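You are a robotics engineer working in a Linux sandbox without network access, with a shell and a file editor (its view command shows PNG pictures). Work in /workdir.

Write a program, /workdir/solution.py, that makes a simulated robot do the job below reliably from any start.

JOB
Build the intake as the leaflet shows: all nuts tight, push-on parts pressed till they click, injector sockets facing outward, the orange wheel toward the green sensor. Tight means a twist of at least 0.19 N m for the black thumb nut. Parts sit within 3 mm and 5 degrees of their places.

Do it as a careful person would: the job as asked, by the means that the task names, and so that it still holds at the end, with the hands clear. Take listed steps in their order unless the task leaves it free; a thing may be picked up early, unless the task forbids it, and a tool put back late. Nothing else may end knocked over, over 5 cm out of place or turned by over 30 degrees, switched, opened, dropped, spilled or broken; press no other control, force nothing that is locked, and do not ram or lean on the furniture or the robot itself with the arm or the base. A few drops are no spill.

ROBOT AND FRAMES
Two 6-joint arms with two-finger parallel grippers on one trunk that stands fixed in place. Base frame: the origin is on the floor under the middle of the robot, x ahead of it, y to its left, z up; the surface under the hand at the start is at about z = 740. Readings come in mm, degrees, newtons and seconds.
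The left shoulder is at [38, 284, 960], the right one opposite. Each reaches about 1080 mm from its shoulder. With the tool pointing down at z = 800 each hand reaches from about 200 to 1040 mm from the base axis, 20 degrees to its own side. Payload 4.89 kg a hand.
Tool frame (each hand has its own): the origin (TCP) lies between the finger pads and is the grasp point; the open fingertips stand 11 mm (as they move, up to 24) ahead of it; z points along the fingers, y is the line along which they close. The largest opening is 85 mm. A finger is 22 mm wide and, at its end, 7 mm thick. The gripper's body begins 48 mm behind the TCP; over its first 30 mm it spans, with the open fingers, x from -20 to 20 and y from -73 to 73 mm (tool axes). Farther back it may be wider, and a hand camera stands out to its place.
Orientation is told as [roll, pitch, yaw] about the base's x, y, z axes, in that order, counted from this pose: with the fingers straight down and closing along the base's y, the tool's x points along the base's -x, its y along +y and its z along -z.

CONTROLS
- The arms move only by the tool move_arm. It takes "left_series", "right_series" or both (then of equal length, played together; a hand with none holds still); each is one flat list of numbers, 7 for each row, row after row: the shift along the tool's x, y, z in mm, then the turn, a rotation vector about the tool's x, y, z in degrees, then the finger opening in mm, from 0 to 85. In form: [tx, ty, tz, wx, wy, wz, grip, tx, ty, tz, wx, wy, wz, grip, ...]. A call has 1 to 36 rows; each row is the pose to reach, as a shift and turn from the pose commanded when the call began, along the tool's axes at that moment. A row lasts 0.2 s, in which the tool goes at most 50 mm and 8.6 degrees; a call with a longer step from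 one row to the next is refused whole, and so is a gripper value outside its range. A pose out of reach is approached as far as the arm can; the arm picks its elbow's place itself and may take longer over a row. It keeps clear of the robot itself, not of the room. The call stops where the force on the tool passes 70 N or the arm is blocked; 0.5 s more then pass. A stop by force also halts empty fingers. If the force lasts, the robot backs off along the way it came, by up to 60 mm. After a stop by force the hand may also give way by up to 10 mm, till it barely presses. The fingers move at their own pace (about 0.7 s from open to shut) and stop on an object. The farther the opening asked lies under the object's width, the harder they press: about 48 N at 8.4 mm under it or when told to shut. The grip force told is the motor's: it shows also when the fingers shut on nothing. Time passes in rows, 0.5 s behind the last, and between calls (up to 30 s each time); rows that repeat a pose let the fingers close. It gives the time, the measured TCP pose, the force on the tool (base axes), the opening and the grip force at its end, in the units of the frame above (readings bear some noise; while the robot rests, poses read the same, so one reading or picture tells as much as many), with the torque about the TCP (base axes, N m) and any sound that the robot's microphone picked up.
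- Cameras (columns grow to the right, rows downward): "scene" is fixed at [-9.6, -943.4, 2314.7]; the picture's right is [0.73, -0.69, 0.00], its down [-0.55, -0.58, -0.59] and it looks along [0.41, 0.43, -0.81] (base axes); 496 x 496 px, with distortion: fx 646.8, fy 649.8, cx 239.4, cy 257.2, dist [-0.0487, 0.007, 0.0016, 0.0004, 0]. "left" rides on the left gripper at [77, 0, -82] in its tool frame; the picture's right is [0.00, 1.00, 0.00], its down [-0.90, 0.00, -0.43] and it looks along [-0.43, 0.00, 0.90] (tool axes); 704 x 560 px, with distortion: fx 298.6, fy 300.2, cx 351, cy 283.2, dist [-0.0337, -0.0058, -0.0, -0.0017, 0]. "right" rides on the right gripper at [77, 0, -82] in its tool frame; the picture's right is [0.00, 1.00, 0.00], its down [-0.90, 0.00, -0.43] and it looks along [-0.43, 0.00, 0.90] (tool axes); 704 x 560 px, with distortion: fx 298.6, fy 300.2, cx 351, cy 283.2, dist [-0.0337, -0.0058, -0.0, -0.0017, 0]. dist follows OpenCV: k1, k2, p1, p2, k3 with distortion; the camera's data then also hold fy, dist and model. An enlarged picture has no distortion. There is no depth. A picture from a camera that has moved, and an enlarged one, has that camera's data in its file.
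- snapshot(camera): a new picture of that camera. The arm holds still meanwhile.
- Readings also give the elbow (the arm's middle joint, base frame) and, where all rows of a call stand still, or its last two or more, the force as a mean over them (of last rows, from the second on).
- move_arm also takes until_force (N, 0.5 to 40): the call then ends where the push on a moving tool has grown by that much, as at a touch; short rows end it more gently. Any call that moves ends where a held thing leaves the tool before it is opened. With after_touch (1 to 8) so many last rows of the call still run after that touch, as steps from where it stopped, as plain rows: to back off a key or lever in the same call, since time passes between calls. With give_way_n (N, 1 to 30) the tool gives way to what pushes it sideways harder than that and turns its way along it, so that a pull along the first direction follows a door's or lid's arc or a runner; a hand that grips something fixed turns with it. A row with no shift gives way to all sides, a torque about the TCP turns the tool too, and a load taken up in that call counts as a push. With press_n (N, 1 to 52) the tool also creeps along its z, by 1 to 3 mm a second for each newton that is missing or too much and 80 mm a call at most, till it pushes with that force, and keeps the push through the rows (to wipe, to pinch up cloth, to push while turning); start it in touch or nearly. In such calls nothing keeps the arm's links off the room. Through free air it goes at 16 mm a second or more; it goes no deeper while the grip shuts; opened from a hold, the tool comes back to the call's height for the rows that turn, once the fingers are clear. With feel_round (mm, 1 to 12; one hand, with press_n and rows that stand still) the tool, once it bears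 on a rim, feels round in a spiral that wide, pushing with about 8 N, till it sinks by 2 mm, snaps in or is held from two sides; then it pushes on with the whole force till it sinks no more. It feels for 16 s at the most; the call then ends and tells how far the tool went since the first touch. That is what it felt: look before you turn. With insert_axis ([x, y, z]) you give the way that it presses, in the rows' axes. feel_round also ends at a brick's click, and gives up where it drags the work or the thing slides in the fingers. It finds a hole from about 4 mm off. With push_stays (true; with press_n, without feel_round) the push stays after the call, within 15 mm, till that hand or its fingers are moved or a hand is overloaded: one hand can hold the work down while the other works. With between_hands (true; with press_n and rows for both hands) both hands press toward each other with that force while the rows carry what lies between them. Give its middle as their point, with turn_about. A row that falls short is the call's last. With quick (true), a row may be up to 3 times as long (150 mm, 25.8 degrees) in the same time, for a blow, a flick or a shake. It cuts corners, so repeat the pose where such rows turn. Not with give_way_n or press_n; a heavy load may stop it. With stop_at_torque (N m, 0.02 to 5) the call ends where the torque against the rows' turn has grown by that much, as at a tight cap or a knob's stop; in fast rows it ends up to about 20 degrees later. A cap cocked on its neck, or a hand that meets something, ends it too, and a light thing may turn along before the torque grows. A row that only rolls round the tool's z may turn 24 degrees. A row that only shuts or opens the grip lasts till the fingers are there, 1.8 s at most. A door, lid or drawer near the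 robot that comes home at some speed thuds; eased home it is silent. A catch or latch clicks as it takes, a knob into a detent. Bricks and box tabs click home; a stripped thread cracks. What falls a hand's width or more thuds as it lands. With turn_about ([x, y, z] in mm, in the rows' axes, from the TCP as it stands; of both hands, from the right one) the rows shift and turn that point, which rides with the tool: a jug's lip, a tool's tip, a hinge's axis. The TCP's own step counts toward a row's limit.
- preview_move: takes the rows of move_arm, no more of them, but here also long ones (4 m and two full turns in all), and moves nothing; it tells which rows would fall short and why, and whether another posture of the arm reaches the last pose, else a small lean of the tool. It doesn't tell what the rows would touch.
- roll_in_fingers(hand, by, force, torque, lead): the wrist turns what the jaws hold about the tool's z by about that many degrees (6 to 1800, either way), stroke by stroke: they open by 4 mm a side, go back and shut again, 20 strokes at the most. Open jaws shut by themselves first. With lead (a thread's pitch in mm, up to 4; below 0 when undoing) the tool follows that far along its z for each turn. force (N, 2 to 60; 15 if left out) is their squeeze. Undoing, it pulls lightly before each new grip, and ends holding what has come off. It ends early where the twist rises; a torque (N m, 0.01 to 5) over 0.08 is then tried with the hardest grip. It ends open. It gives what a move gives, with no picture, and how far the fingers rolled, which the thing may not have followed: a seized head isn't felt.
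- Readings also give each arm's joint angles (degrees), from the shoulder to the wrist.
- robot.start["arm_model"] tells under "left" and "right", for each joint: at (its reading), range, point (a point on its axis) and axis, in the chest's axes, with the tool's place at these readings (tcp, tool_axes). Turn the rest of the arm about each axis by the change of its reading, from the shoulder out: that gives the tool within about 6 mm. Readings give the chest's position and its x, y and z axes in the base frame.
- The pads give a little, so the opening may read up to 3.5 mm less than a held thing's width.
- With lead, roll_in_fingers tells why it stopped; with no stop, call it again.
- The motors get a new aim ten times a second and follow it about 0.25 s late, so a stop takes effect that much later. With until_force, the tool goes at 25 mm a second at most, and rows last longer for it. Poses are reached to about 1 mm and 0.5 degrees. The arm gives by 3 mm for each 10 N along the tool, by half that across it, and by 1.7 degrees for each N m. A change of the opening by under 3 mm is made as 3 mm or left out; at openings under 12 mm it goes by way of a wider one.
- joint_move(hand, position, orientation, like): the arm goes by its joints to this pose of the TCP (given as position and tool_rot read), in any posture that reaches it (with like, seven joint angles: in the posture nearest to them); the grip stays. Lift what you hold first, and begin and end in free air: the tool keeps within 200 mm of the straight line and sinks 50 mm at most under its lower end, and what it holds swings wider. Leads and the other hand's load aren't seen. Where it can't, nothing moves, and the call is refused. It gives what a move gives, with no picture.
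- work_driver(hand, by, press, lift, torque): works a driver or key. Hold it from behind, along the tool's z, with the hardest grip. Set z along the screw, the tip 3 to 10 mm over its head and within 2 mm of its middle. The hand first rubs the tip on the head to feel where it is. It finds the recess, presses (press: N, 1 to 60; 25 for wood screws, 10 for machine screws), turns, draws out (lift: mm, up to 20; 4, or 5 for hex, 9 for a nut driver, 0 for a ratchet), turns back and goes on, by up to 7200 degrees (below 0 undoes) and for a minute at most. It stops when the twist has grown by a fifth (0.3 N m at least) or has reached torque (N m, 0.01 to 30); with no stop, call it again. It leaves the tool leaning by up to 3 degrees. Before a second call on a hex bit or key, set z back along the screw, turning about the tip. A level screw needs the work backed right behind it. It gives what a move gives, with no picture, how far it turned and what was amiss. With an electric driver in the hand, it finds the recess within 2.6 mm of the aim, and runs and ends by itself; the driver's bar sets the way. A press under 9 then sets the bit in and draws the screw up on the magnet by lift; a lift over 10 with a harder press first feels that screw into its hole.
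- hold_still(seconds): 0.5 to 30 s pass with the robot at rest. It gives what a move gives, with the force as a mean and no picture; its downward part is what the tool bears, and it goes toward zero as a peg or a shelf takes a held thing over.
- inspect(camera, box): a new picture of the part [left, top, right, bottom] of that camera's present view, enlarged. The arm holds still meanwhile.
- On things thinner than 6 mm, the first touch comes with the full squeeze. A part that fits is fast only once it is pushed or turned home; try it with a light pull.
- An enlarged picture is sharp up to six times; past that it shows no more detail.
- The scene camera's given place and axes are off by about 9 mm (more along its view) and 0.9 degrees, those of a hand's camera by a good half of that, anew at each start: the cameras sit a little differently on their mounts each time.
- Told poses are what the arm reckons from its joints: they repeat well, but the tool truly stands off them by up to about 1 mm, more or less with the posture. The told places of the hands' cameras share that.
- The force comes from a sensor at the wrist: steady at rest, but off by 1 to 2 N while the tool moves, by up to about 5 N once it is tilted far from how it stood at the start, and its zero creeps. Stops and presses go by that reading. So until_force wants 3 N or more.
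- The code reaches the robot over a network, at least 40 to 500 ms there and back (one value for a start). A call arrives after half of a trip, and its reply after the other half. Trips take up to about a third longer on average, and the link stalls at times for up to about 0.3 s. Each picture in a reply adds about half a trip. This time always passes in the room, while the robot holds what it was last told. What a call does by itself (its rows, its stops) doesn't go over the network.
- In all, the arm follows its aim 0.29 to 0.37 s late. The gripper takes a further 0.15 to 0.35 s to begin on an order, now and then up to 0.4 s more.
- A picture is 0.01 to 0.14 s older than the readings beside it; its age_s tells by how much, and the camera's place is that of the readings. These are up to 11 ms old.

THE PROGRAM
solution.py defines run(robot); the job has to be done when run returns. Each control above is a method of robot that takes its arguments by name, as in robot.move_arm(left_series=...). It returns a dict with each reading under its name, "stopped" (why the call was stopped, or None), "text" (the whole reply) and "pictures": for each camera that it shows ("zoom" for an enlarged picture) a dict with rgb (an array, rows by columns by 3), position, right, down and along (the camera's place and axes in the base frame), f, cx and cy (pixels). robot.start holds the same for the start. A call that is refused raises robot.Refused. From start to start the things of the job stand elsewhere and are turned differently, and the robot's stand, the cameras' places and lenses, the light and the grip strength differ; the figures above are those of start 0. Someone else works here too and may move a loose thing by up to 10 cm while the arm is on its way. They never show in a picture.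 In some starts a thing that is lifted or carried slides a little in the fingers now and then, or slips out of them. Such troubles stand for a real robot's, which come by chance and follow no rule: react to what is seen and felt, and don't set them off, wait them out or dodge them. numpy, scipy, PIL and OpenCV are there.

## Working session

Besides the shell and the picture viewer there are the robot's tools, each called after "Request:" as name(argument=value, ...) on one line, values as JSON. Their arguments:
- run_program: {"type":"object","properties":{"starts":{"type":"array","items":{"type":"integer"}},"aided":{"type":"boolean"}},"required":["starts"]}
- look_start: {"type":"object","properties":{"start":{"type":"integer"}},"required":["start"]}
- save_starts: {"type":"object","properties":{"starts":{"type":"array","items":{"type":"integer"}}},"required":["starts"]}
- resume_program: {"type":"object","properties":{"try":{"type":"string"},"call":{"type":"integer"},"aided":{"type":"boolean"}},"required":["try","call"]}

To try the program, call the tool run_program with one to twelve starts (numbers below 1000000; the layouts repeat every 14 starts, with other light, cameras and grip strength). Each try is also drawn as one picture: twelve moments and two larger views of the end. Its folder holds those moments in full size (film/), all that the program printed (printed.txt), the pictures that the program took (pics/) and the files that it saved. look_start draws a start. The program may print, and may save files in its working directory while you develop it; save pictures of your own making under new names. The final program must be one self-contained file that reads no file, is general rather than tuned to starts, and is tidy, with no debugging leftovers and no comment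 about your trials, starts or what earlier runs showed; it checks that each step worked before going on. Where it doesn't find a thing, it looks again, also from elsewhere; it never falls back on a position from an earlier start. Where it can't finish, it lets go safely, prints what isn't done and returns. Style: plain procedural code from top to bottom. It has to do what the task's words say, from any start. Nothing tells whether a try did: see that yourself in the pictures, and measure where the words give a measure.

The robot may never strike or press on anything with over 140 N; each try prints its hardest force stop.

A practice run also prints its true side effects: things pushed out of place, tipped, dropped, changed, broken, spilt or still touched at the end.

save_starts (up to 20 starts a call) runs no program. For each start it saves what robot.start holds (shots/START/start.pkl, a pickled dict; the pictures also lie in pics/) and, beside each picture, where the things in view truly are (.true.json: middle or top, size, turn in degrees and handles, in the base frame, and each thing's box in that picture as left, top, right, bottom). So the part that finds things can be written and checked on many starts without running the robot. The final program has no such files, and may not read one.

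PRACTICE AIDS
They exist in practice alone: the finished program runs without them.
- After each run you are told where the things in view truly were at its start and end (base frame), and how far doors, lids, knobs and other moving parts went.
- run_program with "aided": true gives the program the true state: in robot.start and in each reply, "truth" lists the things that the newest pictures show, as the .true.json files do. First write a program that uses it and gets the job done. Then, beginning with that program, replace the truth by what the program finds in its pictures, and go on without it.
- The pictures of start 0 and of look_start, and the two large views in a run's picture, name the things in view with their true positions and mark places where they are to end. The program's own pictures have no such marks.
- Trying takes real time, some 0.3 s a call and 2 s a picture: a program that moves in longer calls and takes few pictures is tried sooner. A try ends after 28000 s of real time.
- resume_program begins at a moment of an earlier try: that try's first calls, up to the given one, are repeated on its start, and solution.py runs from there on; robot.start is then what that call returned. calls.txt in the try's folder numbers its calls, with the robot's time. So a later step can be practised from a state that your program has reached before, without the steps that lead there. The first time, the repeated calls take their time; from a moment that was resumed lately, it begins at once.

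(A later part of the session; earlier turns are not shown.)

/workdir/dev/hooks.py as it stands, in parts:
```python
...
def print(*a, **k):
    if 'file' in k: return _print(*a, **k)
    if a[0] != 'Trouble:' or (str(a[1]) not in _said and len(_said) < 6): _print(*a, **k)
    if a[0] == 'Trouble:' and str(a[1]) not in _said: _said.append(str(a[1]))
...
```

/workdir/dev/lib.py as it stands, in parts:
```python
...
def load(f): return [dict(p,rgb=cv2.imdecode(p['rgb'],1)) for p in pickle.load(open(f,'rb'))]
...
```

```bash
cd /workdir && cat src/60_handling.py src/70_job.py
```

```text
# ---------------------------------------------------------------- handling the parts

# The push-on parts: the height of their top, and the opening at which the fingertips bear on it.
PUSH_ON = {'injector': (52, 0), 'grey sensor': (25, 0), 'green sensor': (26, 0), 'restrictor': (62, 30),
           'throttle': (36.2, 30), 'filter': (54, 24)}
# Parts may touch from this height over their seats on, and are jammed if they stay higher than that.
ENTRY, JAMMED = 12, 3.3
NUT_TORQUE = 0.3
NUDGES = [(0, 0), (0, 0), (1.2, 0), (-1.2, 0), (0, 1.2), (0, -1.2), (2.4, 0), (-2.4, 0)]


def held_pose(hand):
    return hand['tool'] @ hand['hold']


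def grasp(hand, thing, T, width):
    """Come down on a part with the open fingers and shut them on it; gently on the soft filter."""
    start, soft = hand['aim'], thing['kind'] == 'filter'
    if feel_down(hand, T, 8) < 2:
        opening, error = hand['grip'], inv(hand['tool']) @ T
        set_grip(hand, width - 9 if soft else 0)
        felt = np.clip(width - 1, hand['opening'], hand['opening'] + 4 * soft)
        if abs(felt + 1 - width) < 4 and hand['squeeze'] > 8:
            hold = pose(error[:3, 3] * [1, 0, 1], rot(rotvec(error) * Y)) @ inv(T) @ thing['pose']
            hand.update(held=thing, hold=hold, width=felt, warned=False)
            thing['hand'] = hand['name']
            return
        set_grip(hand, opening)
    move_straight(hand, start)
    raise Trouble(f'the fingers missed the {thing["kind"]}')


def pick_up(thing, leg):
    """Take a part, after a last look from right above it."""
    hand, m = leg['hand'], model(thing['kind'])
    park(other(hand))
    set_grip(hand, leg['width'] + 2 * leg['pick_room'][0])
    travel(hand, backed_off(thing['pose'] @ leg['hold'], 22))
    view = take_view(hand, centre_of(thing), m['radius'] + 15)
    found, quality = fit_edges(m, thing['pose'], [view], (1, 1, 0.1, 0.05, 0.05, 0.5), others(thing), count=300)
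    if quality > 0.35:
        thing['pose'] = found
    elif thing['tries'] < 4 and len(visible_edges(m, thing['pose'], view, others(thing))) > 50:
        raise Trouble(f'the {thing["kind"]} is no longer at its place')
    T = thing['pose'] @ leg['hold']
    grasp(hand, thing, T, leg['width'])
    move_straight(hand, backed_off(T, 25), 12)


def let_go(hand, gap):
    """Open the fingers and lift them off the part."""
    thing, hand['held'] = hand['held'], None
    thing.update(pose=held_pose(hand), hand=None)
    set_grip(hand, hand['width'] + 1 + 2 * gap)
    move_straight(hand, backed_off(hand['aim'], 28), 12)


def look_at_held(hand):
    """Measure how the part lies in the fingers; it may have slid or swung between the pads. Gives the picture."""
    kind = hand['held']['kind']
    view = take_view(hand, apply(held_pose(hand), model(kind)['centre'] * 0.6), model(kind)['radius'] + 18)
    pivot = apply(inv(hand['hold']), (fingertip(hand['width']) - 5) * Z)
    T, quality = fit_likely(kind, view['tool'] @ hand['hold'], view, (0.6, 0.25, 0.6, 0.3, 1), (1.5, 0.3, 5, 0.5, 7),
                            axes=view['tool'][:3, :3], centre=pivot)
    if quality > 0.25:
        hand['hold'] = inv(view['tool']) @ T
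    return view


def put_down(hand, goal, gap):
    """Set the held part on the table. After a touch at the wrong height it is tried once more, elsewhere."""
    thing = hand['held']
    travel(hand, shifted(goal, 45 * Z) @ inv(hand['hold']))
    note_changes(take_view(hand))
    look_at_held(hand)
    T = goal @ inv(hand['hold'])
    move_straight(hand, shifted(T, 40 * Z))
    if abs(feel_down(hand, shifted(T, -8 * Z), 4) - 8) > 5 and not hand['warned']:
        hand['warned'] = True
        world['bad spots'].append(goal[:3, 3])
        move_straight(hand, shifted(T, 45 * Z), 12)
        raise Trouble('the table was not felt where it should be')
    let_go(hand, gap)
    thing['pose'] = on_the_table(thing['kind'], thing['pose'])


def hand_over(giver, leg):
    """Pass the held part to the other hand."""
    taker, thing = leg['hand'], giver['held']
    m = model(thing['kind'])
    place = meeting(giver, inv(giver['hold']), leg['hold'])
    if place is None:
        raise Trouble('the hands cannot meet')
    travel(giver, place @ inv(giver['hold']))
    look_at_held(giver)
    set_grip(taker, leg['width'] + 11)
    travel(taker, held_pose(giver) @ leg['hold'] @ pose(-110 * Z))
    move_straight(taker, held_pose(giver) @ leg['hold'] @ pose(-38 * Z))
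    view = take_view(taker, apply(held_pose(giver), m['centre']), m['radius'] + 15)
    thing['pose'], quality = fit_edges(m, held_pose(giver), [view], (1.2, 1.2, 0.8, 1, 1, 3), (), taker['tool'][:3, :3], 3000)
    T = thing['pose'] @ leg['hold']
    try:
        move_straight(taker, T @ pose(-30 * Z))
        grasp(taker, thing, T, leg['width'])
    except Trouble:
        move_straight(taker, T @ pose(-110 * Z))
        raise
    giver['held'] = None
    set_grip(giver, giver['width'] + 10)
    move_straight(giver, giver['aim'] @ pose(-110 * Z))
    park(giver)


def line_up(hand, support, place, first):
    """Bring the held part over its place on the support, by sight. Gives the seat's pose as this arm finds it."""
    thing, seat = hand['held'], support['pose'] @ place
    above = (ENTRY + 7) * Z
    for again in range(3):
        T = shifted(seat, above) @ inv(hand['hold'])
        if not in_range(joints_for(hand, T)) or lean(T) > 35:
            raise Trouble(f'the {thing["kind"]} has swung too far in the fingers')
        (travel if first and not again else move_straight)(hand, T)
        views = [look_at_held(hand), take_view(hand)]
        known = others(support) + [dict(thing, pose=views[0]['tool'] @ hand['hold'])]
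        found, quality = fit_edges(model(support['kind']), support['pose'], views[::-1], (1.2, 1.2, 0.7, 0.2, 0.2, 0.3), known, count=300)
        seat = (found if quality > 0.2 else support['pose']) @ place
        if quality > GOOD_FIT:
            support['pose'] = between(support['pose'], found, 0.3)
        if same_pose(thing['kind'], shifted(seat, above), held_pose(hand), 3, 3):
            break
    return seat


def press(hand, home, force, give=2.5):
    """Push the tool down to `home`, yielding sideways, till it clicks, jams, slides or bears the force."""
    move_straight(hand, shifted(home, (ENTRY + 2) * Z))
    rest, world['clicks'] = hand['force'], 0
    feel_to(hand, shifted(home, -2 * Z), 4)
    for _ in range(40):
        push, height = hand['force'] - rest, (hand['tool'] - home)[2, 3]
        if world['clicks'] or height < -give or push[2] > (force if height < JAMMED else min(force, 22)):
            break
        step = np.r_[np.clip(0.13 * push[:2], -1, 1), -2.5 if push[2] < 20 else -1.6]
        if send(hand, [shifted(hand['aim'], step)] * 2):
            break
    send(hand, line(hand['aim'], shifted(hand['tool'], -0.5 * Z), 6))


def press_on_top(hand, thing, seat):
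    """Press a part that the fingers could not push home with the fingertips from above."""
    height, opening = PUSH_ON[thing['kind']]
    poses = seat @ pinch(height, opening, ANY_SPIN, (0, -7.5, 7.5, -15, 15), (0,))[0][0]
    cost = stance_cost(hand, poses) + lean(poses) / 3 + norm(rotvec(inv(hand['aim']) @ poses), axis=1) / 30
    maps = [widened(height_map(others(thing)), room[1]) for room in ROOMS]
    for i in np.argsort(cost):
        if cost[i] < np.inf and room_at(poses[i], opening, maps):
            move_straight(hand, shifted(poses[i], 25 * Z) if (hand['aim'] - poses[i])[2, 3] > 10 else shifted(hand['aim'], 25 * Z))
            set_grip(hand, opening)
            press(hand, poses[i], 60, 9)
            move_straight(hand, shifted(hand['aim'], 22 * Z), 12)
            set_grip(hand, hand['width'] + 10)
            return


def about_nut(hand, T, degrees):
    """A tool pose turned clockwise about the axis of the held nut."""
    axis = pose((T @ hand['hold'])[:3, 3])
    return axis @ turn(np.multiply.outer(degrees, -Z)) @ inv(axis) @ T


def start_thread(hand, home):
    """Set the nut on its stud and give it a first turn under a light push. Tells whether it then holds."""
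    angles, over = np.arange(5, 171, 5), shifted(home, ENTRY * Z)
    back, ahead = (5 * np.cumprod(in_range(joints_for(hand, about_nut(hand, over, way * angles)))).sum() for way in (-1, 1))
    back = np.clip(110 - ahead, 0, back)
    move_straight(hand, about_nut(hand, over, -back))
    feel_to(hand, shifted(about_nut(hand, home, -back), -2 * Z), 4)
    angles = np.linspace(0, back + ahead, 23)
    send(hand, shifted(about_nut(hand, hand['aim'], angles), -np.outer(1.5 + angles / 360, Z)))
    turned = hand['aim']
    caught = feel_to(hand, shifted(turned, 7 * Z), 7)
    if caught:
        send(hand, line(hand['aim'], shifted(turned, 1.5 * Z)))
    return caught


def tighten(hand, home):
    """Run the nut down its stud. Tells whether it came tight."""
    thing, hand['held'] = hand['held'], None
    set_grip(hand, hand['width'] + 9)
    if lean(home) > 2:
        move_straight(hand, shifted(home, (hand['aim'] - home)[2, 3] * Z))
    aside = apply(hand['hold'], 9.6 * Z)[0] * X
    move_straight(hand, hand['aim'] @ pose(aside))
    hand['hold'] = shifted(hand['hold'], -aside)
    for _ in range(5):
        reply = take_readings(world['robot'].roll_in_fingers(hand=hand['name'], by=1080, lead=1.0, torque=NUT_TORQUE))
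        hand.update(aim=hand['tool'], grip=hand['opening'])
        if reply['stopped']:
            break
    thing.update(pose=held_pose(hand), hand=None)
    move_straight(hand, shifted(hand['aim'], 28 * Z), 12)
    return 'torque asked' in (reply['stopped'] or '')


def insert(hand, support, place, gap):
    """Put the held part in its place, make it fast and let go of it. Gives the seat's pose."""
    thing = hand['held']
    kind = thing['kind']
    for attempt, nudge in enumerate(NUDGES):
        seat = line_up(hand, support, place, attempt == 0)
        home = seat @ inv(hand['hold'])
        home = shifted(home, home[:3, :2] @ nudge * [1, 1, 0])
        if kind == 'nut':
            if start_thread(hand, home):
                if not tighten(hand, home):
                    raise Trouble('the nut did not come tight')
                return seat
        else:
            press(hand, home, 42 if kind in PUSH_ON else 14)
            if kind in PUSH_ON and not world['clicks']:
                look_at_held(hand)
            if world['clicks'] or (held_pose(hand) - seat)[2, 3] < JAMMED:
                let_go(hand, gap)
                if kind in PUSH_ON and not world['clicks']:
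                    press_on_top(hand, thing, seat)
                    if not world['clicks']:
                        raise Trouble(f'the {kind} did not click')
                return seat
        move_straight(hand, shifted(hand['aim'], 12 * Z), 4)
    raise Trouble(f'the {kind} does not go in')


def check_seated(hand, thing, seat):
    """Look whether a part that has been let go sits in its place; from other sides too if it seems not to."""
    kind, m, views = thing['kind'], model(thing['kind']), []
    while hand:
        views.append(take_view(hand, apply(seat, m['centre']), m['radius'] + 18))
        found, quality = fit_likely(kind, seat, views[-1], (0.5, 0.5, 0.7, 0.5, 0.5), (0.7, 0.7, 3, 2, 2), others(thing))
        if quality > 0.4:
            thing['pose'] = found
            if same_pose(kind, found, seat, 3.3, 4.5):
                thing.update(pose=shifted(found, (seat - found)[2, 3] * Z) if kind == 'cover' else seat, loose=False)
                return
        hand = len(views) < 3 and go_and_see(world['hands'], apply(seat, m['spots'][:30]), 150 + m['radius'] / 2, earlier=views)
    raise Trouble(f'the {kind} does not sit right')


def lay_aside(hand):
    """Put the held part down at a free spot, as it rests or else as it hangs in the upright hand."""
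    kind, heights = hand['held']['kind'], height_map(others())
    maps = [widened(heights, room[1]) for room in ROOMS]
    hanging = pose(R=DOWN) @ hand['hold']
    lowest = min(apply(hanging, model(kind)['corners'])[:, 2].min(), -fingertip(hand['width']) - 3)
    fallback = [pose(spot - lowest * Z) @ spins(30) @ hanging for spot, _ in free_spots(heights, 6)]
    for goals in itertools.chain(resting_goals(kind, heights), fallback):
        T = goals @ inv(hand['hold'])
        cost = stance_cost(hand, T) + np.where(lean(T) < 63, lean(T) / 30, np.inf)
        for i in np.argsort(cost)[:4]:
            if cost[i] < np.inf and room_at(T[i], hand['width'], maps):
                return put_down(hand, goals[i], 5)
    raise Trouble(f'there is no room for the {kind}')


def recover():
    """After trouble: give up parts that have slipped out, and put down those still held."""
    for hand in world['hands']:
        hand['aim'] = hand['tool']
        if has_lost(hand):
            thing, hand['held'] = hand['held'], None
            thing.update(pose=held_pose(hand), hand=None)
            lose(thing)
            set_grip(hand, 40)
    for hand in world['hands']:
        if hand['held']:
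            park(other(hand))
            lay_aside(hand)
# ---------------------------------------------------------------- the job

# The leaflet's steps: the part, the thing that carries it, and its place there.
STEPS = ([('injector', 'base', (BOSS_X, y, 16)) for y in ROW] + [('rail', 'base', (BOSS_X, 0, 60))]
         + [('nut', 'base', (x, y, 87)) for x, y in RAIL_STUDS]
         + [(colour + ' trumpet', 'base', (0, y, 38.5)) for colour, y in zip(('silver', 'blue', 'blue', 'silver'), ROW)]
         + [('cover', 'base', (0, 0, 62))] + [('nut', 'base', (x, y, 66)) for x, y in COVER_STUDS]
         + [('grey sensor', 'cover', (0, 82, 45)), ('green sensor', 'cover', (0, -82, 45)),
            ('restrictor', 'cover', (0, 0, 48)), ('throttle', 'cover', (0, 0, 100.3)), ('filter', 'cover', (0, 0, 126.6))])


def route_for(thing, seats, rough=False):
    """The first leg of a part's route: by the usual holds unless told otherwise, with the hand as upright as can be."""
    upright, leaning = (1, 8) if thing['kind'] == 'nut' else (17, 32)
    ways = [(leaning, True)] * rough + [(upright, False), (leaning, False), (leaning, True)]
    return next(filter(None, (plan_route(thing, seats, *way) for way in ways)), None)


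def choose(kind, seats):
    """A loose part of a kind, and the first leg of its route if there is one. One that lies on other things goes first."""
    choices = []
    for thing in world['things']:
        if thing['kind'] == kind and thing['loose']:
            leg = route_for(thing, seats)
            cost = leg['cost'] + 10 * (not leg['last']) if leg else 100
            choices.append((cost + 5 * thing.setdefault('tries', 0) + 50 * at_rest(kind, thing['pose']), thing, leg))
    if not choices:
        raise Trouble(f'no {kind} is to be seen')
    return min(choices, key=lambda choice: choice[0])[1:]


def fetch(kind, seats):
    """Take a part in hand in a way that suits its seat. Gives the leg that leads there."""
    thing, leg = choose(kind, seats)
    thing['tries'] += 1
    for stop in range(5):
        if leg:
            set_grip(leg['hand'], leg['width'] + 2 * leg['pick_room'][0])
        if not examine(thing, leg):
            lose(thing)
            raise Trouble(f'the {kind} is not where it seemed to be')
        leg = route_for(thing, seats, rough=stop == 0 and thing['tries'] % 3 == 0)
        if not leg:
            break
        pick_up(thing, leg)
        if 'second' in leg:
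            hand_over(leg['hand'], leg['second'])
        if leg['last']:
            return leg.get('second', leg)
        put_down(leg['hand'], leg['goal'], leg['room'][0])
        leg = route_for(thing, seats)
    raise Trouble(f'the {kind} cannot be taken from where it lies')


def do_step(kind, carrier, at):
    look_for_missing()
    support = thing_of(carrier)
    seats = support['pose'] @ pose(at) @ spins(15 if kind in ROUND else 180 if kind == 'grey sensor' else 360)
    leg = fetch(kind, seats)
    hand = leg['hand']
    thing = hand['held']
    seat = insert(hand, support, inv(support['pose']) @ leg['goal'], leg['room'][0])
    check_seated(hand, thing, seat)


def keep_trying(action, *arguments):
    """Do something, starting afresh after trouble. Tells whether it got done."""
    for _ in range(12):
        try:
            recover()
            action(*arguments)
            return True
        except (Trouble, world['robot'].Refused, ValueError, IndexError) as trouble:
            print('Trouble:', trouble)
    return False


def get_ready():
    for hand in world['hands']:
        calibrate(hand)
    survey()


def clear_hands():
    for hand in world['hands']:
        park(hand)


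def set_up(robot):
    world.update({'robot': robot, 'things': [], 'lost': {}, 'searches in vain': {}, 'bad spots': [], 'clicks': 0,
                  'wood': np.log([200, 165, 115], dtype=np.float32)})
    world['hands'] = [dict(name=name, side=side, shoulder=np.array([60, 420 * side, 960]), mount=CAMERA, held=None,
                           grip=85, lens=robot.start['pictures'][name]) for name, side in (('left', 1), ('right', -1))]
    take_readings(robot.start)
    for hand in world['hands']:
        hand['aim'] = hand['tool']


def run(robot):
    cv2.setNumThreads(1)
    set_up(robot)
    left_to_do = list(STEPS)
    if keep_trying(get_ready):
        while left_to_do and keep_trying(do_step, *left_to_do[0]):
            left_to_do.pop(0)
    keep_trying(clear_hands)
    print('Not done: ' + ', '.join(step[0] for step in left_to_do) if left_to_do else 'The intake is built.')
```

```bash
cd /workdir && cat src/55_looking.py; cat build.sh; cat dev/x3.py; cat dev/hooks.py
```

```text
# ---------------------------------------------------------------- looking around

def travel(hand, goal):
    rows = plan_way(hand, goal)
    if rows is None:
        raise Trouble(f'the {hand["name"]} arm has no free way')
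    glide(hand, rows)


def park(hand):
    goal = pose([440, 560 * hand['side'], TABLE + 330], DOWN)
    if norm((goal - hand['aim'])[:3, 3]) > 20:
        travel(hand, goal)


def take_view(hand, point=None, radius=0):
    """A picture from a hand's camera: all of it, or enlarged round a point."""
    if point is None:
        picture = world['robot'].snapshot(camera=hand['name'])['pictures'][hand['name']]
    else:
        lens, (x, y, z) = hand['lens'], apply(inv(hand['tool'] @ hand['mount']), point)
        size = np.array(lens['rgb'].shape[1::-1])
        half = size / size[1] * np.clip(lens['f'] * radius / max(z, 1), size[1] / 12, size[1] / 2)
        middle = np.clip(lens['f'] * np.array([x, y]) / max(z, 1) + [lens['cx'], lens['cy']], half, size - half)
        box = [int(v) for v in (*(middle - half), *(middle + half))]
        picture = world['robot'].inspect(camera=hand['name'], box=box)['pictures']['zoom']
    view, second = make_view(picture, hand), other(hand)
    view['grippers'] = [(gripper_pieces(round(min(85, hand['opening']))), view['tool']),
                        (gripper_pieces(round(min(85, second['opening']))) + WRIST_PIECES, second['tool'])]
    return view


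def calibrate(hand):
    """Find the camera's true place on the hand, at a narrow and at a wide opening of the fingers."""
    for _ in range(3):
        hand['mount'], qualities = CAMERA, []
        for opening, give, count in ((20, 4.5, 20000), (85, 0.4, 0)):
            set_grip(hand, opening)
            view = take_view(hand, apply(hand['tool'], 5 * Z), 50)
            hand['mount'], quality = camera_mount(dict(view, grippers=[]), min(85, hand['opening']), give, count)
            qualities.append(quality)
        if min(qualities) > 0.62:
            break
        move_straight(hand, shifted(hand['aim'], 40 * X))


def go_and_see(hands, points, distance, near=None, earlier=()):
    """Bring a camera to where it has the points in plain sight, and give its hand.

    If it can, it stays `near` a tool pose, or looks from another side than the `earlier` views did.
    """
    middle = points.mean(0)
    turns = pairs(np.concatenate([[np.eye(4)], pairs(spins(45), turn([[20, 0, 0], [35, 0, 0]]))]), spins(30) @ pose(R=DOWN))
    rays = apply(CAMERA, distance * unit([[0, 0, 1], [0, -0.4, 1]]))
    poses = pose(middle) @ pairs(turns, pose(-rays))
    sights = (poses @ CAMERA)[:, :3, 3] - middle
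    cost = 3 + ((angle(sights, Z) - 55 * bool(earlier)) / 25) ** 2 + (lean(poses) / 30) ** 2
    for view in earlier:
        cost += 10 * (angle(sights, view['camera'][:3, 3] - middle) < 45)
    if near is not None:
        close = np.array([shifted(near @ pose(-back * Z), up * Z) for back in (55, 85) for up in (10, 40)])
        cost = np.r_[np.arange(4) / 4, cost + norm(rotvec(inv(near) @ poses), axis=1) / 60]
        poses = np.concatenate([close, poses])
    heights, choices = widened(height_map(others()), 12), []
    for hand in hands:
        costs = cost + stance_cost(hand, poses, 0)
        free = [i for i in np.argsort(costs)[:150] if costs[i] < np.inf
                and clear_of(heights, apply(poses[i], hand_points(round(hand['grip']))), 8).all()]
        for i in free[:25]:
            eye = (poses[i] @ CAMERA)[:3, 3]
            covered = np.any([hidden(model(t['kind'])['solids'], apply(inv(t['pose']), points), apply(inv(t['pose']), eye))
                              for t in others() if norm(centre_of(t) - middle) > 8] + [points[:, 2] < 0], axis=0)
            choices.append((costs[i] + 15 * covered.mean(), hand, poses[i]))
    for _, hand, T in sorted(choices, key=lambda choice: choice[0])[:8]:
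        park(other(hand))
        rows = plan_way(hand, T)
        if rows:
            glide(hand, rows)
            return hand
    return None


def overview():
    """Pictures of the whole table from above."""
    views = []
    for hand in world['hands']:
        park(other(hand))
        set_grip(hand, 85)
        for x, y in ((520, 130), (780, 130), (800, 480), (520, 480)):
            travel(hand, pose([x, y * hand['side'], TABLE + 310], DOWN))
            views.append(take_view(hand))
    return views


def views_of(places, distance=230):
    views = []
    for place in places:
        hand = go_and_see(world['hands'], place + np.array([[0, -40, 0], [0, 0, 0], [0, 40, 0]]), distance)
        views += [take_view(hand)] if hand else []
    return views


def missing(kind):
    return KIT[kind] - sum(thing['kind'] == kind for thing in world['things'])


def add_things(kinds, views, rests=slice(None)):
    """Search the views for the things of these kinds that are still missing."""
    for kind in filter(missing, kinds):
        for merit, _, T in search(kind, views, others(), model(kind)['rests'][rests], 3 * missing(kind) + 2):
            if missing(kind) and merit > LEAST_MERIT.get(kind, 0.8) and overlap(kind, T, others()) < 5:
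                if not any(same_pose(kind, T, t['pose'], 16, 181) for t in world['things'] if t['kind'] == kind):
                    world['things'].append(dict(kind=kind, pose=T, loose=kind != 'base'))


def thing_of(kind):
    return next((thing for thing in world['things'] if thing['kind'] == kind), None)


def survey():
    """Find the table and all that lies on it; what the base hides is seen from behind it."""
    views = overview()
    world['table'] = find_table(views)
    add_things(list(KIT)[:5], views, slice(1))
    base = thing_of('base')
    if not base:
        raise Trouble('the base is not to be seen')
    views += views_of(apply(base['pose'], [[65, y, 5] for y in (140, 0, -140)]))
    base['pose'] = fit_resting('base', base['pose'], nearest_views(views, 'base', base['pose'], 4), others(base), 3)[0]
    leaflet = thing_of('leaflet')
    if leaflet:
        leaflet['pose'] = fit_leaflet(leaflet['pose'], views)
    for kind in KIT:
        add_things([kind], views, slice({'injector': 6, 'grey sensor': 2}.get(kind, 1)))
    add_things(KIT, views)
    for kind in filter(missing, KIT):
        check_doubtful(kind, search(kind, views, others(), model(kind)['rests'], 5))


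def check_doubtful(kind, found):
    """Have a close look at what might be a missing thing."""
    for merit, _, T in found[:3]:
        if missing(kind) and merit > 0.4:
            thing = dict(kind=kind, pose=T, loose=True)
            world['things'].append(thing)
            if not examine(thing):
                remove(thing)


def look_for(kind):
    """Search again for a missing thing: where it was last, all over the table, then closer and from other sides."""
    (x0, y0), (x1, y1) = world['table']
    wanted, lost, views = missing(kind), world['lost'].get(kind), []
    if lost:
        for _ in range(2):
            place = np.r_[centre_of(lost)[:2], TABLE + 20]
            hand = go_and_see(world['hands'], place + 60 * np.array([X, Y, -X, -Y]), 260, earlier=views)
            views += [take_view(hand)] if hand else []
        add_things([kind], views)
        if missing(kind) == wanted and views:
            found = best_first(search_near(lost, views, others(), 150) + search_perched(lost, views, others(), 130))
            check_doubtful(kind, [item for k, item in enumerate(found)
                                  if not any(same_pose(kind, item[2], T, 20, 181) for _, _, T in found[:k])])
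    for x in (None, x0 + 480, x0 + 290, x0 + 100):
        if missing(kind) == wanted:
            views = views_of([np.array([x, y, TABLE]) for y in np.linspace(y0 + 150, y1 - 150, 5)], 280) if x else overview()
            add_things([kind], views)
    world['searches in vain'][kind] = (world['searches in vain'].get(kind, 0) + 1) * (missing(kind) == wanted)


def look_for_missing():
    for kind in KIT:
        while missing(kind) and world['searches in vain'].get(kind, 0) < 2:
            look_for(kind)


def remove(thing):
    world['things'] = [t for t in world['things'] if t is not thing]


def lose(thing):
    remove(thing)
    world['lost'][thing['kind']] = thing


def is_gone(thing, view):
    """Whether a view shows clearly that a thing is no longer at its place on the table."""
    image = unexplained(view, others(thing))
    seen = np.mean(lookup(view, image, apply(thing['pose'], model(thing['kind'])['spots'])) != UNSEEN)
    poses = shifted(thing['pose'], np.array(list(itertools.product((-3, 0, 3), (-3, 0, 3), (0,)))))
    return (seen > 0.8 and norm(centre_of(thing) - view['camera'][:3, 3]) < 380
            and colour_scores(thing['kind'], poses, [view], [image]).max() < 0.05)


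def note_changes(view, skipped=None):
    """Follow the loose things that have been moved."""
    for thing in others(skipped):
        if thing['loose'] and thing['kind'] != 'leaflet' and is_gone(thing, view):
            found = search_near(thing, [view], others(thing), 130)
            if found and found[0][0] > LEAST_MERIT.get(thing['kind'], 0.8):
                thing['pose'] = found[0][2]
            else:
                lose(thing)


def examine(thing, leg=None):
    """Go and measure a loose thing from close by, from more sides while in doubt. Tells whether it was found."""
    kind, m, views, looks = thing['kind'], model(thing['kind']), [], 0
    hand, near = (leg['hand'], thing['pose'] @ leg['hold']) if leg else (None, None)
    for _ in range(6):
        before, target = centre_of(thing), (apply(thing['pose'], m['spots'][:30]), 150 + m['radius'] / 2, near, views)
        hand = hand and go_and_see([hand], *target) or go_and_see(world['hands'], *target)
        if not hand:
            break
        wide, near, looks = take_view(hand), None, looks + 1
        note_changes(wide, thing)
        views += [take_view(hand, before, m['radius'] + 22), wide][:1 + (m['radius'] > 60)]
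        known = others(thing)
        found = search_near(thing, views, known, 18)
        if not found or found[0][1] < GOOD_FIT:
            moved = [item for item in search_near(thing, [wide], known, 130) if not same_pose(kind, item[2], thing['pose'], 20, 181)]
            found = best_first(found + moved + (search_perched(thing, views, known, 25) if looks > 1 else []))
        if found and found[0][0] > LEAST_MERIT.get(kind, 0.8):
            merit, quality, thing['pose'] = found[0]
            rival = max([0] + [other_merit for other_merit, _, T in found if not same_pose(kind, T, thing['pose'], 5, 20)])
            if norm(centre_of(thing) - before) > 20:
                views, looks = [], 0
            elif quality > GOOD_FIT and merit > rival + 0.15 or looks >= 3:
                fit = fit_resting if at_rest(kind, thing['pose']) else fit_perched
                thing['pose'] = fit(kind, thing['pose'], views, known, 1)[0]
                return True
        elif looks >= 2:
            break
    return False
#!/bin/bash
# usage: build.sh final | build.sh [stop_after_step] [run_folder step]
cd /workdir
python - "$@" <<'P'
import sys,glob,pickle,os
s='\n\n'.join(open(f).read() for f in sorted(glob.glob('src/*.py'))); a=sys.argv[1:]
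if a[:1]!=['final']:
    res=(a[1],int(a[2])) if len(a)>2 else None
    s+='\n_STOP=%s; _RESUME=%r\n'%(a[0] if a else 99,res)+open('dev/hooks.py').read()+(open(os.environ['X']).read() if os.environ.get('X') else '')
    if res: print('resume at call',pickle.load(open('runs/%s/ck%d.pkl'%res,'rb'))['n'])
open('solution.py','w').write(s); compile(s,'s','exec'); print(s.count('\n'),'lines')
P
# experiment: where does the robot's own guard stop the arm?
def run(robot):
    set_up(robot); rng = np.random.default_rng(0); out = []
    world['things'] = []
    for hand in world['hands']:
        park(other(hand)); travel(hand, pose([600, 0, TABLE + 150], DOWN)); s = hand['side']
        for k in range(260):
            p = [rng.uniform(280, 800), -s * rng.uniform(-100, 700), TABLE + rng.uniform(20, 260)]
            T = pose(p, rot(rng.uniform(-150, 150) * Z) @ rot(rng.uniform(0, 55) * unit(np.r_[rng.normal(size=2), 0])) @ DOWN)
            if not in_range(joints_for(hand, T)): continue
            rows = np.array(joint_way(hand, hand['aim'], T, 45))
            if len(rows) > 36: continue
            st = inv(hand['aim']) @ rows
            try: text = robot.preview_move(**{hand['name'] + '_series': np.c_[st[:, :3, 3], rotvec(st), np.full(len(st), 85)].ravel().tolist()})['text']
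            except Exception as e: text = 'REFUSED ' + str(e)
            out.append((hand['name'], rows, other(hand)['aim'], text))
    _pk.dump(out, open('guard.pkl', 'wb')); _print(len(out))

# ================= DEV HOOKS
import time as _time, pickle as _pk, os as _os, traceback as _tb, resource as _rs
np.set_printoptions(precision=1, suppress=True, linewidth=200)
_LIMIT = 3600; _GO_ON = False; _print = print; _said = []
def print(*a, **k):
    if 'file' in k: return _print(*a, **k)
    if a[0] != 'Trouble:' or (str(a[1]) not in _said and len(_said) < 6): _print(*a, **k)
    if a[0] == 'Trouble:' and str(a[1]) not in _said: _said.append(str(a[1]))
_D = dict(n=0, clock=0, depth=0, step=0, stack=[], nv=0)
_LOG = open('log.txt', 'w'); _VF = open('views.pkl', 'wb')
def _log(*a): print('%4d %6.1f' % (_D['n'], _D['clock']), ' ' * _D['depth'], *a, file=_LOG, flush=True)
class _Stop(BaseException): pass
class _Rob:
    def __init__(s, r): s.r = r; s.start = r.start; s.Refused = r.Refused
    def __getattr__(s, name):
        def f(**k):
            try: r = getattr(s.r, name)(**k)
            except Exception as e: _log('REFUSED', name, e); raise
            _D['n'] += 1; _D['clock'] = r.get('clock', _D['clock'])
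            ex = {a: b for a, b in r.items() if not a.startswith(('left', 'right', 'chest', 'stopped in', 'taken', 'stops so far')) and 'times; it' not in a and a not in ('text', 'clock', 'truth', 'pictures') and b is not None}
            if 'press' in _D['stack']: ex.pop('heard', 0)
            if ex and not (len(ex) == 1 and 'until_force' in k and 'changed by as much' in str(ex.get('stopped'))): _log('REPLY', name, ex)
            _D['reply'] = r
            if 'left the tool' in str(r.get('stopped')):
                n = 'left' if 'left hand' in r['stopped'] else 'right'; b = thing_of('base')['pose'][:3, 3]
                _log('SLIP', n, 'at', np.array(r[n + '_position']), 'rel base', np.array(r[n + '_position']) - b, 'pick', _D.get('pick'), 'w', r[n + '_gripper_width'], r[n + '_grip_force'], r.get('heard'), _D['stack'][-2:])
            if _D['clock'] > _LIMIT: raise _Stop('time')
            if 'press' in _D['stack'] or 'start_thread' in _D['stack'] or name == 'roll_in_fingers':
                h = _D['hand']; n = h['name']; T = pose(r[n + '_position'], Rotation.from_euler('xyz', r[n + '_tool_rot'], degrees=True).as_matrix() @ DOWN) @ h['hold']
                d = (T - _D['seat'])[:3, 3] if 'press' not in _D['stack'] else np.array(r[n + '_position']) - _D['home'][:3, 3]; F = r[n + '_contact_force']
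                if 'press' in _D['stack']: _D.setdefault('tr', []).append(('%.1f/%.0f' % (d[2], F[2])) + ('!' + r['heard'] if r.get('heard') else '')); _D['lat'] = max(_D.get('lat', (0,)), (norm(F[:2]), str(d[:2]), str(np.array(F[:2]))))
                else: _log('  .', d, 'F', np.array(F), 'M', r[n + '_moment'], 'w', r[n + '_gripper_width'])
            return r
        return f
_grip = set_grip
def set_grip(hand, o):
    _grip(hand, o)
    if 'grasp' in _D['stack']: _log('grip', o, '->', hand['opening'], 'force', _D['reply'][hand['name'] + '_grip_force'])
def _brief(x):
    if isinstance(x, dict): return x.get('name') or (x.get('kind') and '%s%s' % (x['kind'], centre_of(x).round())) or ('hold' in x and 'leg[%s w%.0f %s last=%s%s cost%.1f]' % (x['hand']['name'], x['width'], x.get('pick_room'), x.get('last'), ' H' * ('second' in x), x['cost'])) or 'dict'
    if isinstance(x, np.ndarray): return str(x[:3, 3]) + 'l%.0f' % lean(x) if x.shape == (4, 4) else str(x) if x.size < 4 else 'arr'
    if isinstance(x, (list, tuple)): return '(' + ','.join(map(_brief, x)) + ')' if len(x) < 4 else 'n%d' % len(x)
    return '%.2f' % x if isinstance(x, float) else str(x)[:30]
def _wrap(name):
    g = globals()[name]
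    def f(*a, **k):
        _log(name, *map(_brief, a)); _D['depth'] += 1; _D['stack'].append(name)
        if name == 'line_up': _D['hand'] = a[0]
        if name == 'press': _D['home'] = a[1]
        if name == 'grasp': _D['pick'] = (a[1]['kind'], a[2][:3, 3].round().tolist(), _D['clock'])
        try:
            r = g(*a, **k)
            if name == 'line_up': _D['seat'] = r
            if name == 'press': _log('PRESS', ' '.join(_D.pop('tr', [])), 'lat', *_D.pop('lat', (0,))[1:])
            if r is not None and name not in ('look_at_held', 'search_perched', 'plan_route', 'overview', 'views_of', 'go_and_see', 'line_up', 'insert'): _log('->', _brief(r))
            return r
        except Trouble as e:
            if not getattr(e, 'seen', 0): e.seen = 1; _log('TROUBLE', e)
            raise
        finally: _D['depth'] -= 1; _D['stack'].pop()
    globals()[name] = f
for _n in 'calibrate survey look_for check_doubtful lose examine pick_up search_perched grasp put_down hand_over line_up press press_on_top start_thread tighten insert check_seated lay_aside route_for look_at_held'.split():
    if _n in globals(): _wrap(_n)
for _n in globals().get('_MORE', '').split(): _wrap(_n)
def _things(): return [{k: v for k, v in t.items() if k not in ('patches', 'drawn')} for t in world['things']]
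_take = take_view
def take_view(hand, *a, **k):
    v = _take(hand, *a, **k); v['id'] = _D['n']; o = other(hand)
    _pk.dump(dict(id=v['id'], rgb=cv2.imencode('.jpg', v['rgb'], [1, 93, cv2.IMWRITE_JPEG_SAMPLING_FACTOR, cv2.IMWRITE_JPEG_SAMPLING_FACTOR_444])[1], f=v['f'], centre=v['centre'], camera=v['camera'], tool=v['tool'], opening=hand['opening'], other=(o['opening'], o['tool']),
                  things=_things(), stack=list(_D['stack']), hold=hand.get('hold'), held=hand['held'] and hand['held']['kind'], table=world.get('table'), wood=world['wood'], truth=_D['reply'].get('truth'), step=_D['step']), _VF); _VF.flush()
    return v
_fit = fit_edges
def fit_edges(m, expected, views, give, *a, **k):
    T, q = _fit(m, expected, views, give, *a, **k); top = _D['stack'][-1] if _D['stack'] else ''
    if top not in ('survey', 'look_for') and '_search' not in _D['stack'] and views:
        kind = next((n for n in PIECES if model(n)['solids'] is m['solids']), 'pads'); R = views[0]['tool'][:3, :3] if top in ('look_at_held', 'hand_over') else np.eye(3)
        _log('fit', kind, 'v', [v.get('id') for v in views], 'q%.2f' % q, (apply(T, m['centre']) - apply(expected, m['centre'])) @ R, rotvec(T @ inv(expected)) @ R)
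        _pk.dump(dict(fit=kind, ids=[v.get('id') for v in views], T=T, expected=expected, q=q, top=top, give=give), _VF)
    return T, q
_search = ranked
def ranked(kind, *a, **k):
    _D['stack'].append('_search')
    try: r = _search(kind, *a, **k)
    finally: _D['stack'].pop()
    _log('search', kind, [v.get('id') for v in a[1]][-3:], len(r), ' '.join('%.2f(%.2f)@%.0f,%.0f,%.0f/%.0f' % (x[0], x[1], *apply(x[2], model(kind)['centre']), angle(x[2][:3, 2], Z)) for x in r[:5])); return r
_do = do_step
def do_step(*a):
    i = _D['step'] = STEPS.index(a); _log('=== STEP', i, a[0], 'cpu %.0f' % _time.process_time())
    if not _os.path.exists('ck%d.pkl' % i):
        _pk.dump(dict(n=_D['n'], things=_things(), table=world['table'], wood=world['wood'], hands=[{k: v for k, v in h.items() if k not in ('lens',)} | dict(lens={k: (v if k != 'rgb' else np.zeros(v.shape[:2] + (0,))) for k, v in h['lens'].items()}) for h in world['hands']]), open('ck%d.pkl' % i, 'wb'))
    if i > _STOP: raise _Stop('stop')
    return _do(*a)
_keep = keep_trying
def keep_trying(action, *a):
    def logged(*a):
        try: return action(*a)
        except Trouble as e:
            if not getattr(e, 'seen', 0): _log('TROUBLE', e)
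            raise
        except Exception: _log('Error', _tb.format_exc()); raise
    ok = _keep(logged, *a)
    if not ok: _log('FAILED', a); print('FAILED', a)
    return ok or (_GO_ON and action is do_step)
_run = run
def run(robot):
    global set_up, get_ready
    rob = _Rob(robot); steps = list(STEPS)
    if _RESUME:
        c = _pk.load(open('/workdir/runs/%s/ck%d.pkl' % _RESUME, 'rb')); _D['n'] = c['n']
        def set_up(r): world.update({'robot': r, 'lost': {}, 'searches in vain': {}, 'bad spots': [], 'clicks': 0}, **{k: c[k] for k in ('things', 'table', 'wood', 'hands')}); STEPS[:] = steps[_RESUME[1]:]
        def get_ready(): STEPS[:] = steps
    try: _run(rob)
    except _Stop: pass
    except Exception: _log(_tb.format_exc()); print(_tb.format_exc()[-700:])
    _log('END cpu %.0f rss %d' % (_time.process_time(), _rs.getrusage(0).ru_maxrss / 1024))
```

```bash
cd /workdir && cat dev/lib.py | head -40; python - <<'P'
import pickle,re,collections
d=pickle.load(open('runs/024_start11/guard.pkl','rb'))
print(len(d))
c=collections.Counter(re.sub(r'[-\d.]+','#',t)[:260] for *_,t in d)
for k,v in c.most_common(12): print(v,repr(k))
for x in d[:6]: print(x[0],len(x[1]),x[3][:600]);print()
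P
```

```text
import glob,pickle,time,sys
for f in sorted(glob.glob('/workdir/src/*.py')): exec(compile(open(f).read(),f,'exec'))
np.set_printoptions(precision=2,suppress=True,linewidth=170)
REF={**pickle.load(open('/workdir/data/ref_a.pkl','rb')),**pickle.load(open('/workdir/data/ref_b.pkl','rb'))}
def load(f): return [dict(p,rgb=cv2.imdecode(p['rgb'],1)) for p in pickle.load(open(f,'rb'))]
def sheet(ims,n,f='/workdir/v/a.png'):
    h=max(i.shape[0] for i in ims); w=max(i.shape[1] for i in ims)
    ims=[np.pad(i,((0,h-i.shape[0]),(0,w-i.shape[1]),(0,0))) for i in ims]; ims+=[ims[0]*0]*(-len(ims)%n)
    cv2.imwrite(f,np.vstack([np.hstack(ims[k:k+n]) for k in range(0,len(ims),n)]))
def bright(rgb,g=.7): return np.ascontiguousarray((255*(rgb[...,::-1]/255.)**g).astype('u1'))
def draw(im,view,m,T,col=(0,255,0),known=(),r=12):
    e=visible_edges(m,T,view,known)
    for u,v in project(view,apply(T,e[:,0])): cv2.circle(im,(int(u*16),int(v*16)),r,col,-1,cv2.LINE_AA,4)
import json
world={}
MOUNTS=pickle.load(open('/workdir/data/mounts.pkl','rb'))
NAMES={'red fuel rail':'rail','carbon plenum cover':'cover','short silver trumpet':'silver trumpet','long blue trumpet':'blue trumpet','fuel injector':'injector','black thumb nut':'nut','grey pressure sensor':'grey sensor','green temperature sensor':'green sensor'}
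def truth(n):
    out=[]
    for c in ('scene','left','right'):
        for t in json.load(open(f'/workdir/shots/{n}/pics/000_{c}.true.json'))['things']:
            if not any(norm(np.subtract(t['centre'],o['centre']))<2 for o in out): out.append(t)
    return out
def survey_views(n,tags=('survey',),low=False):
    V=[]
    for p in load(f'/workdir/data/s{n}.pkl'):
        if p['tag'] in tags and (low or p['position'][2]>1050):
            h=p['hand']; v=make_view(p,dict(mount=MOUNTS[n,h])); v['grippers']=[(gripper_pieces(85),v['tool'])]; V.append(v)
    return V
PAL=np.array([(120,190,230),(60,100,130),(0,0,0),(90,80,80),(170,160,160),(255,255,255),(0,0,255),(30,0,110),(255,60,0),(0,160,0),(0,255,255),(0,130,255),(0,150,150),(120,200,120),(90,80,80),(255,0,255)],'u1')
def overlay(v,known,scale=1):
    im=bright(v['rgb'],.8)
    if scale!=1: im=cv2.resize(im,None,fx=scale,fy=scale,interpolation=cv2.INTER_CUBIC); v=dict(v,f=v['f']*scale,centre=(v['centre']+.5)*scale-.5,rgb=im)
    for t in known: draw(im,v,model(t['kind']),t['pose'],known=[k for k in known if k is not t],r=10)
    return im
def crop(v,P,rad,px=280):
    c=project(v,np.array(P,float)); r=rad*v['f']/((P-v['camera'][:3,3])@v['camera'][:3,2]); s=px/2/r
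    M=np.array([[s,0,px/2-s*c[0]],[0,s,px/2-s*c[1]]]); w=dict(v,rgb=cv2.warpAffine(v['rgb'],M,(px,px),flags=cv2.INTER_CUBIC),f=v['f']*s,centre=M@np.r_[v['centre'],1]); w.pop('tone',0)
    w['shades']=cv2.warpAffine(shades(v),M,(px,px),flags=cv2.INTER_NEAREST); return w
263
251 'every row is in reach'
2 'left hand would fall short: row #, # (row #: the arm would meet the other arm; short by # mm and # degrees; no clear posture reaches the last pose from here; it does with the tool turned by [#, #, #] degrees about the base axes)'
2 'left hand would fall short: row #, #, # (row #: the arm would meet the other arm; short by # mm and # degrees; no clear posture reaches the last pose from here; it does with the tool turned by [#, #, #] degrees about the base axes)'
1 'left hand would fall short: row #, #, #, #, #, #, # (row #: joint # at its end (# is at the shoulder); short by # mm and # degrees; another posture of the arm reaches the last pose)'
1 'left hand would fall short: row #, #, #, #, #, #, #, #, #, # (row #: joint # at its end (# is at the shoulder); short by # mm and # degrees; no clear posture reaches the last pose from here)'
1 'left hand would fall short: row #, #, #, # (row #: the arm would meet the other arm; short by # mm and # degrees; no clear posture reaches the last pose from here)'
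1 'right hand would fall short: row #, #, # (row #: the arm would meet the other arm; short by # mm and # degrees; no clear posture reaches the last pose from here; it does with the tool turned by [#, #, #] degrees about the base axes)'
1 'right hand would fall short: row #, #, #, #, #, # (row #: joint # at its end (# is at the shoulder); short by # mm and # degrees; another posture of the arm reaches the last pose)'
1 'right hand would fall short: row #, # (row #: the arm would meet the other arm; short by # mm and # degrees; no clear posture reaches the last pose from here; it does with the tool turned by [#, #, #] degrees about the base axes)'
1 'right hand would fall short: row #, #, #, #, #, #, # (row #: joint # at its end (# is at the shoulder); short by # mm and # degrees; another posture of the arm reaches the last pose)'
1 'right hand would fall short: row # (row #: the arm would meet the other arm; short by # mm and # degrees; no clear posture reaches the last pose from here; it does with the tool turned by [#, #, #] degrees about the base axes)'
left 22 every row is in reach

left 3 every row is in reach

left 12 every row is in reach

left 17 every row is in reach

left 15 every row is in reach

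left 22 every row is in reach
```

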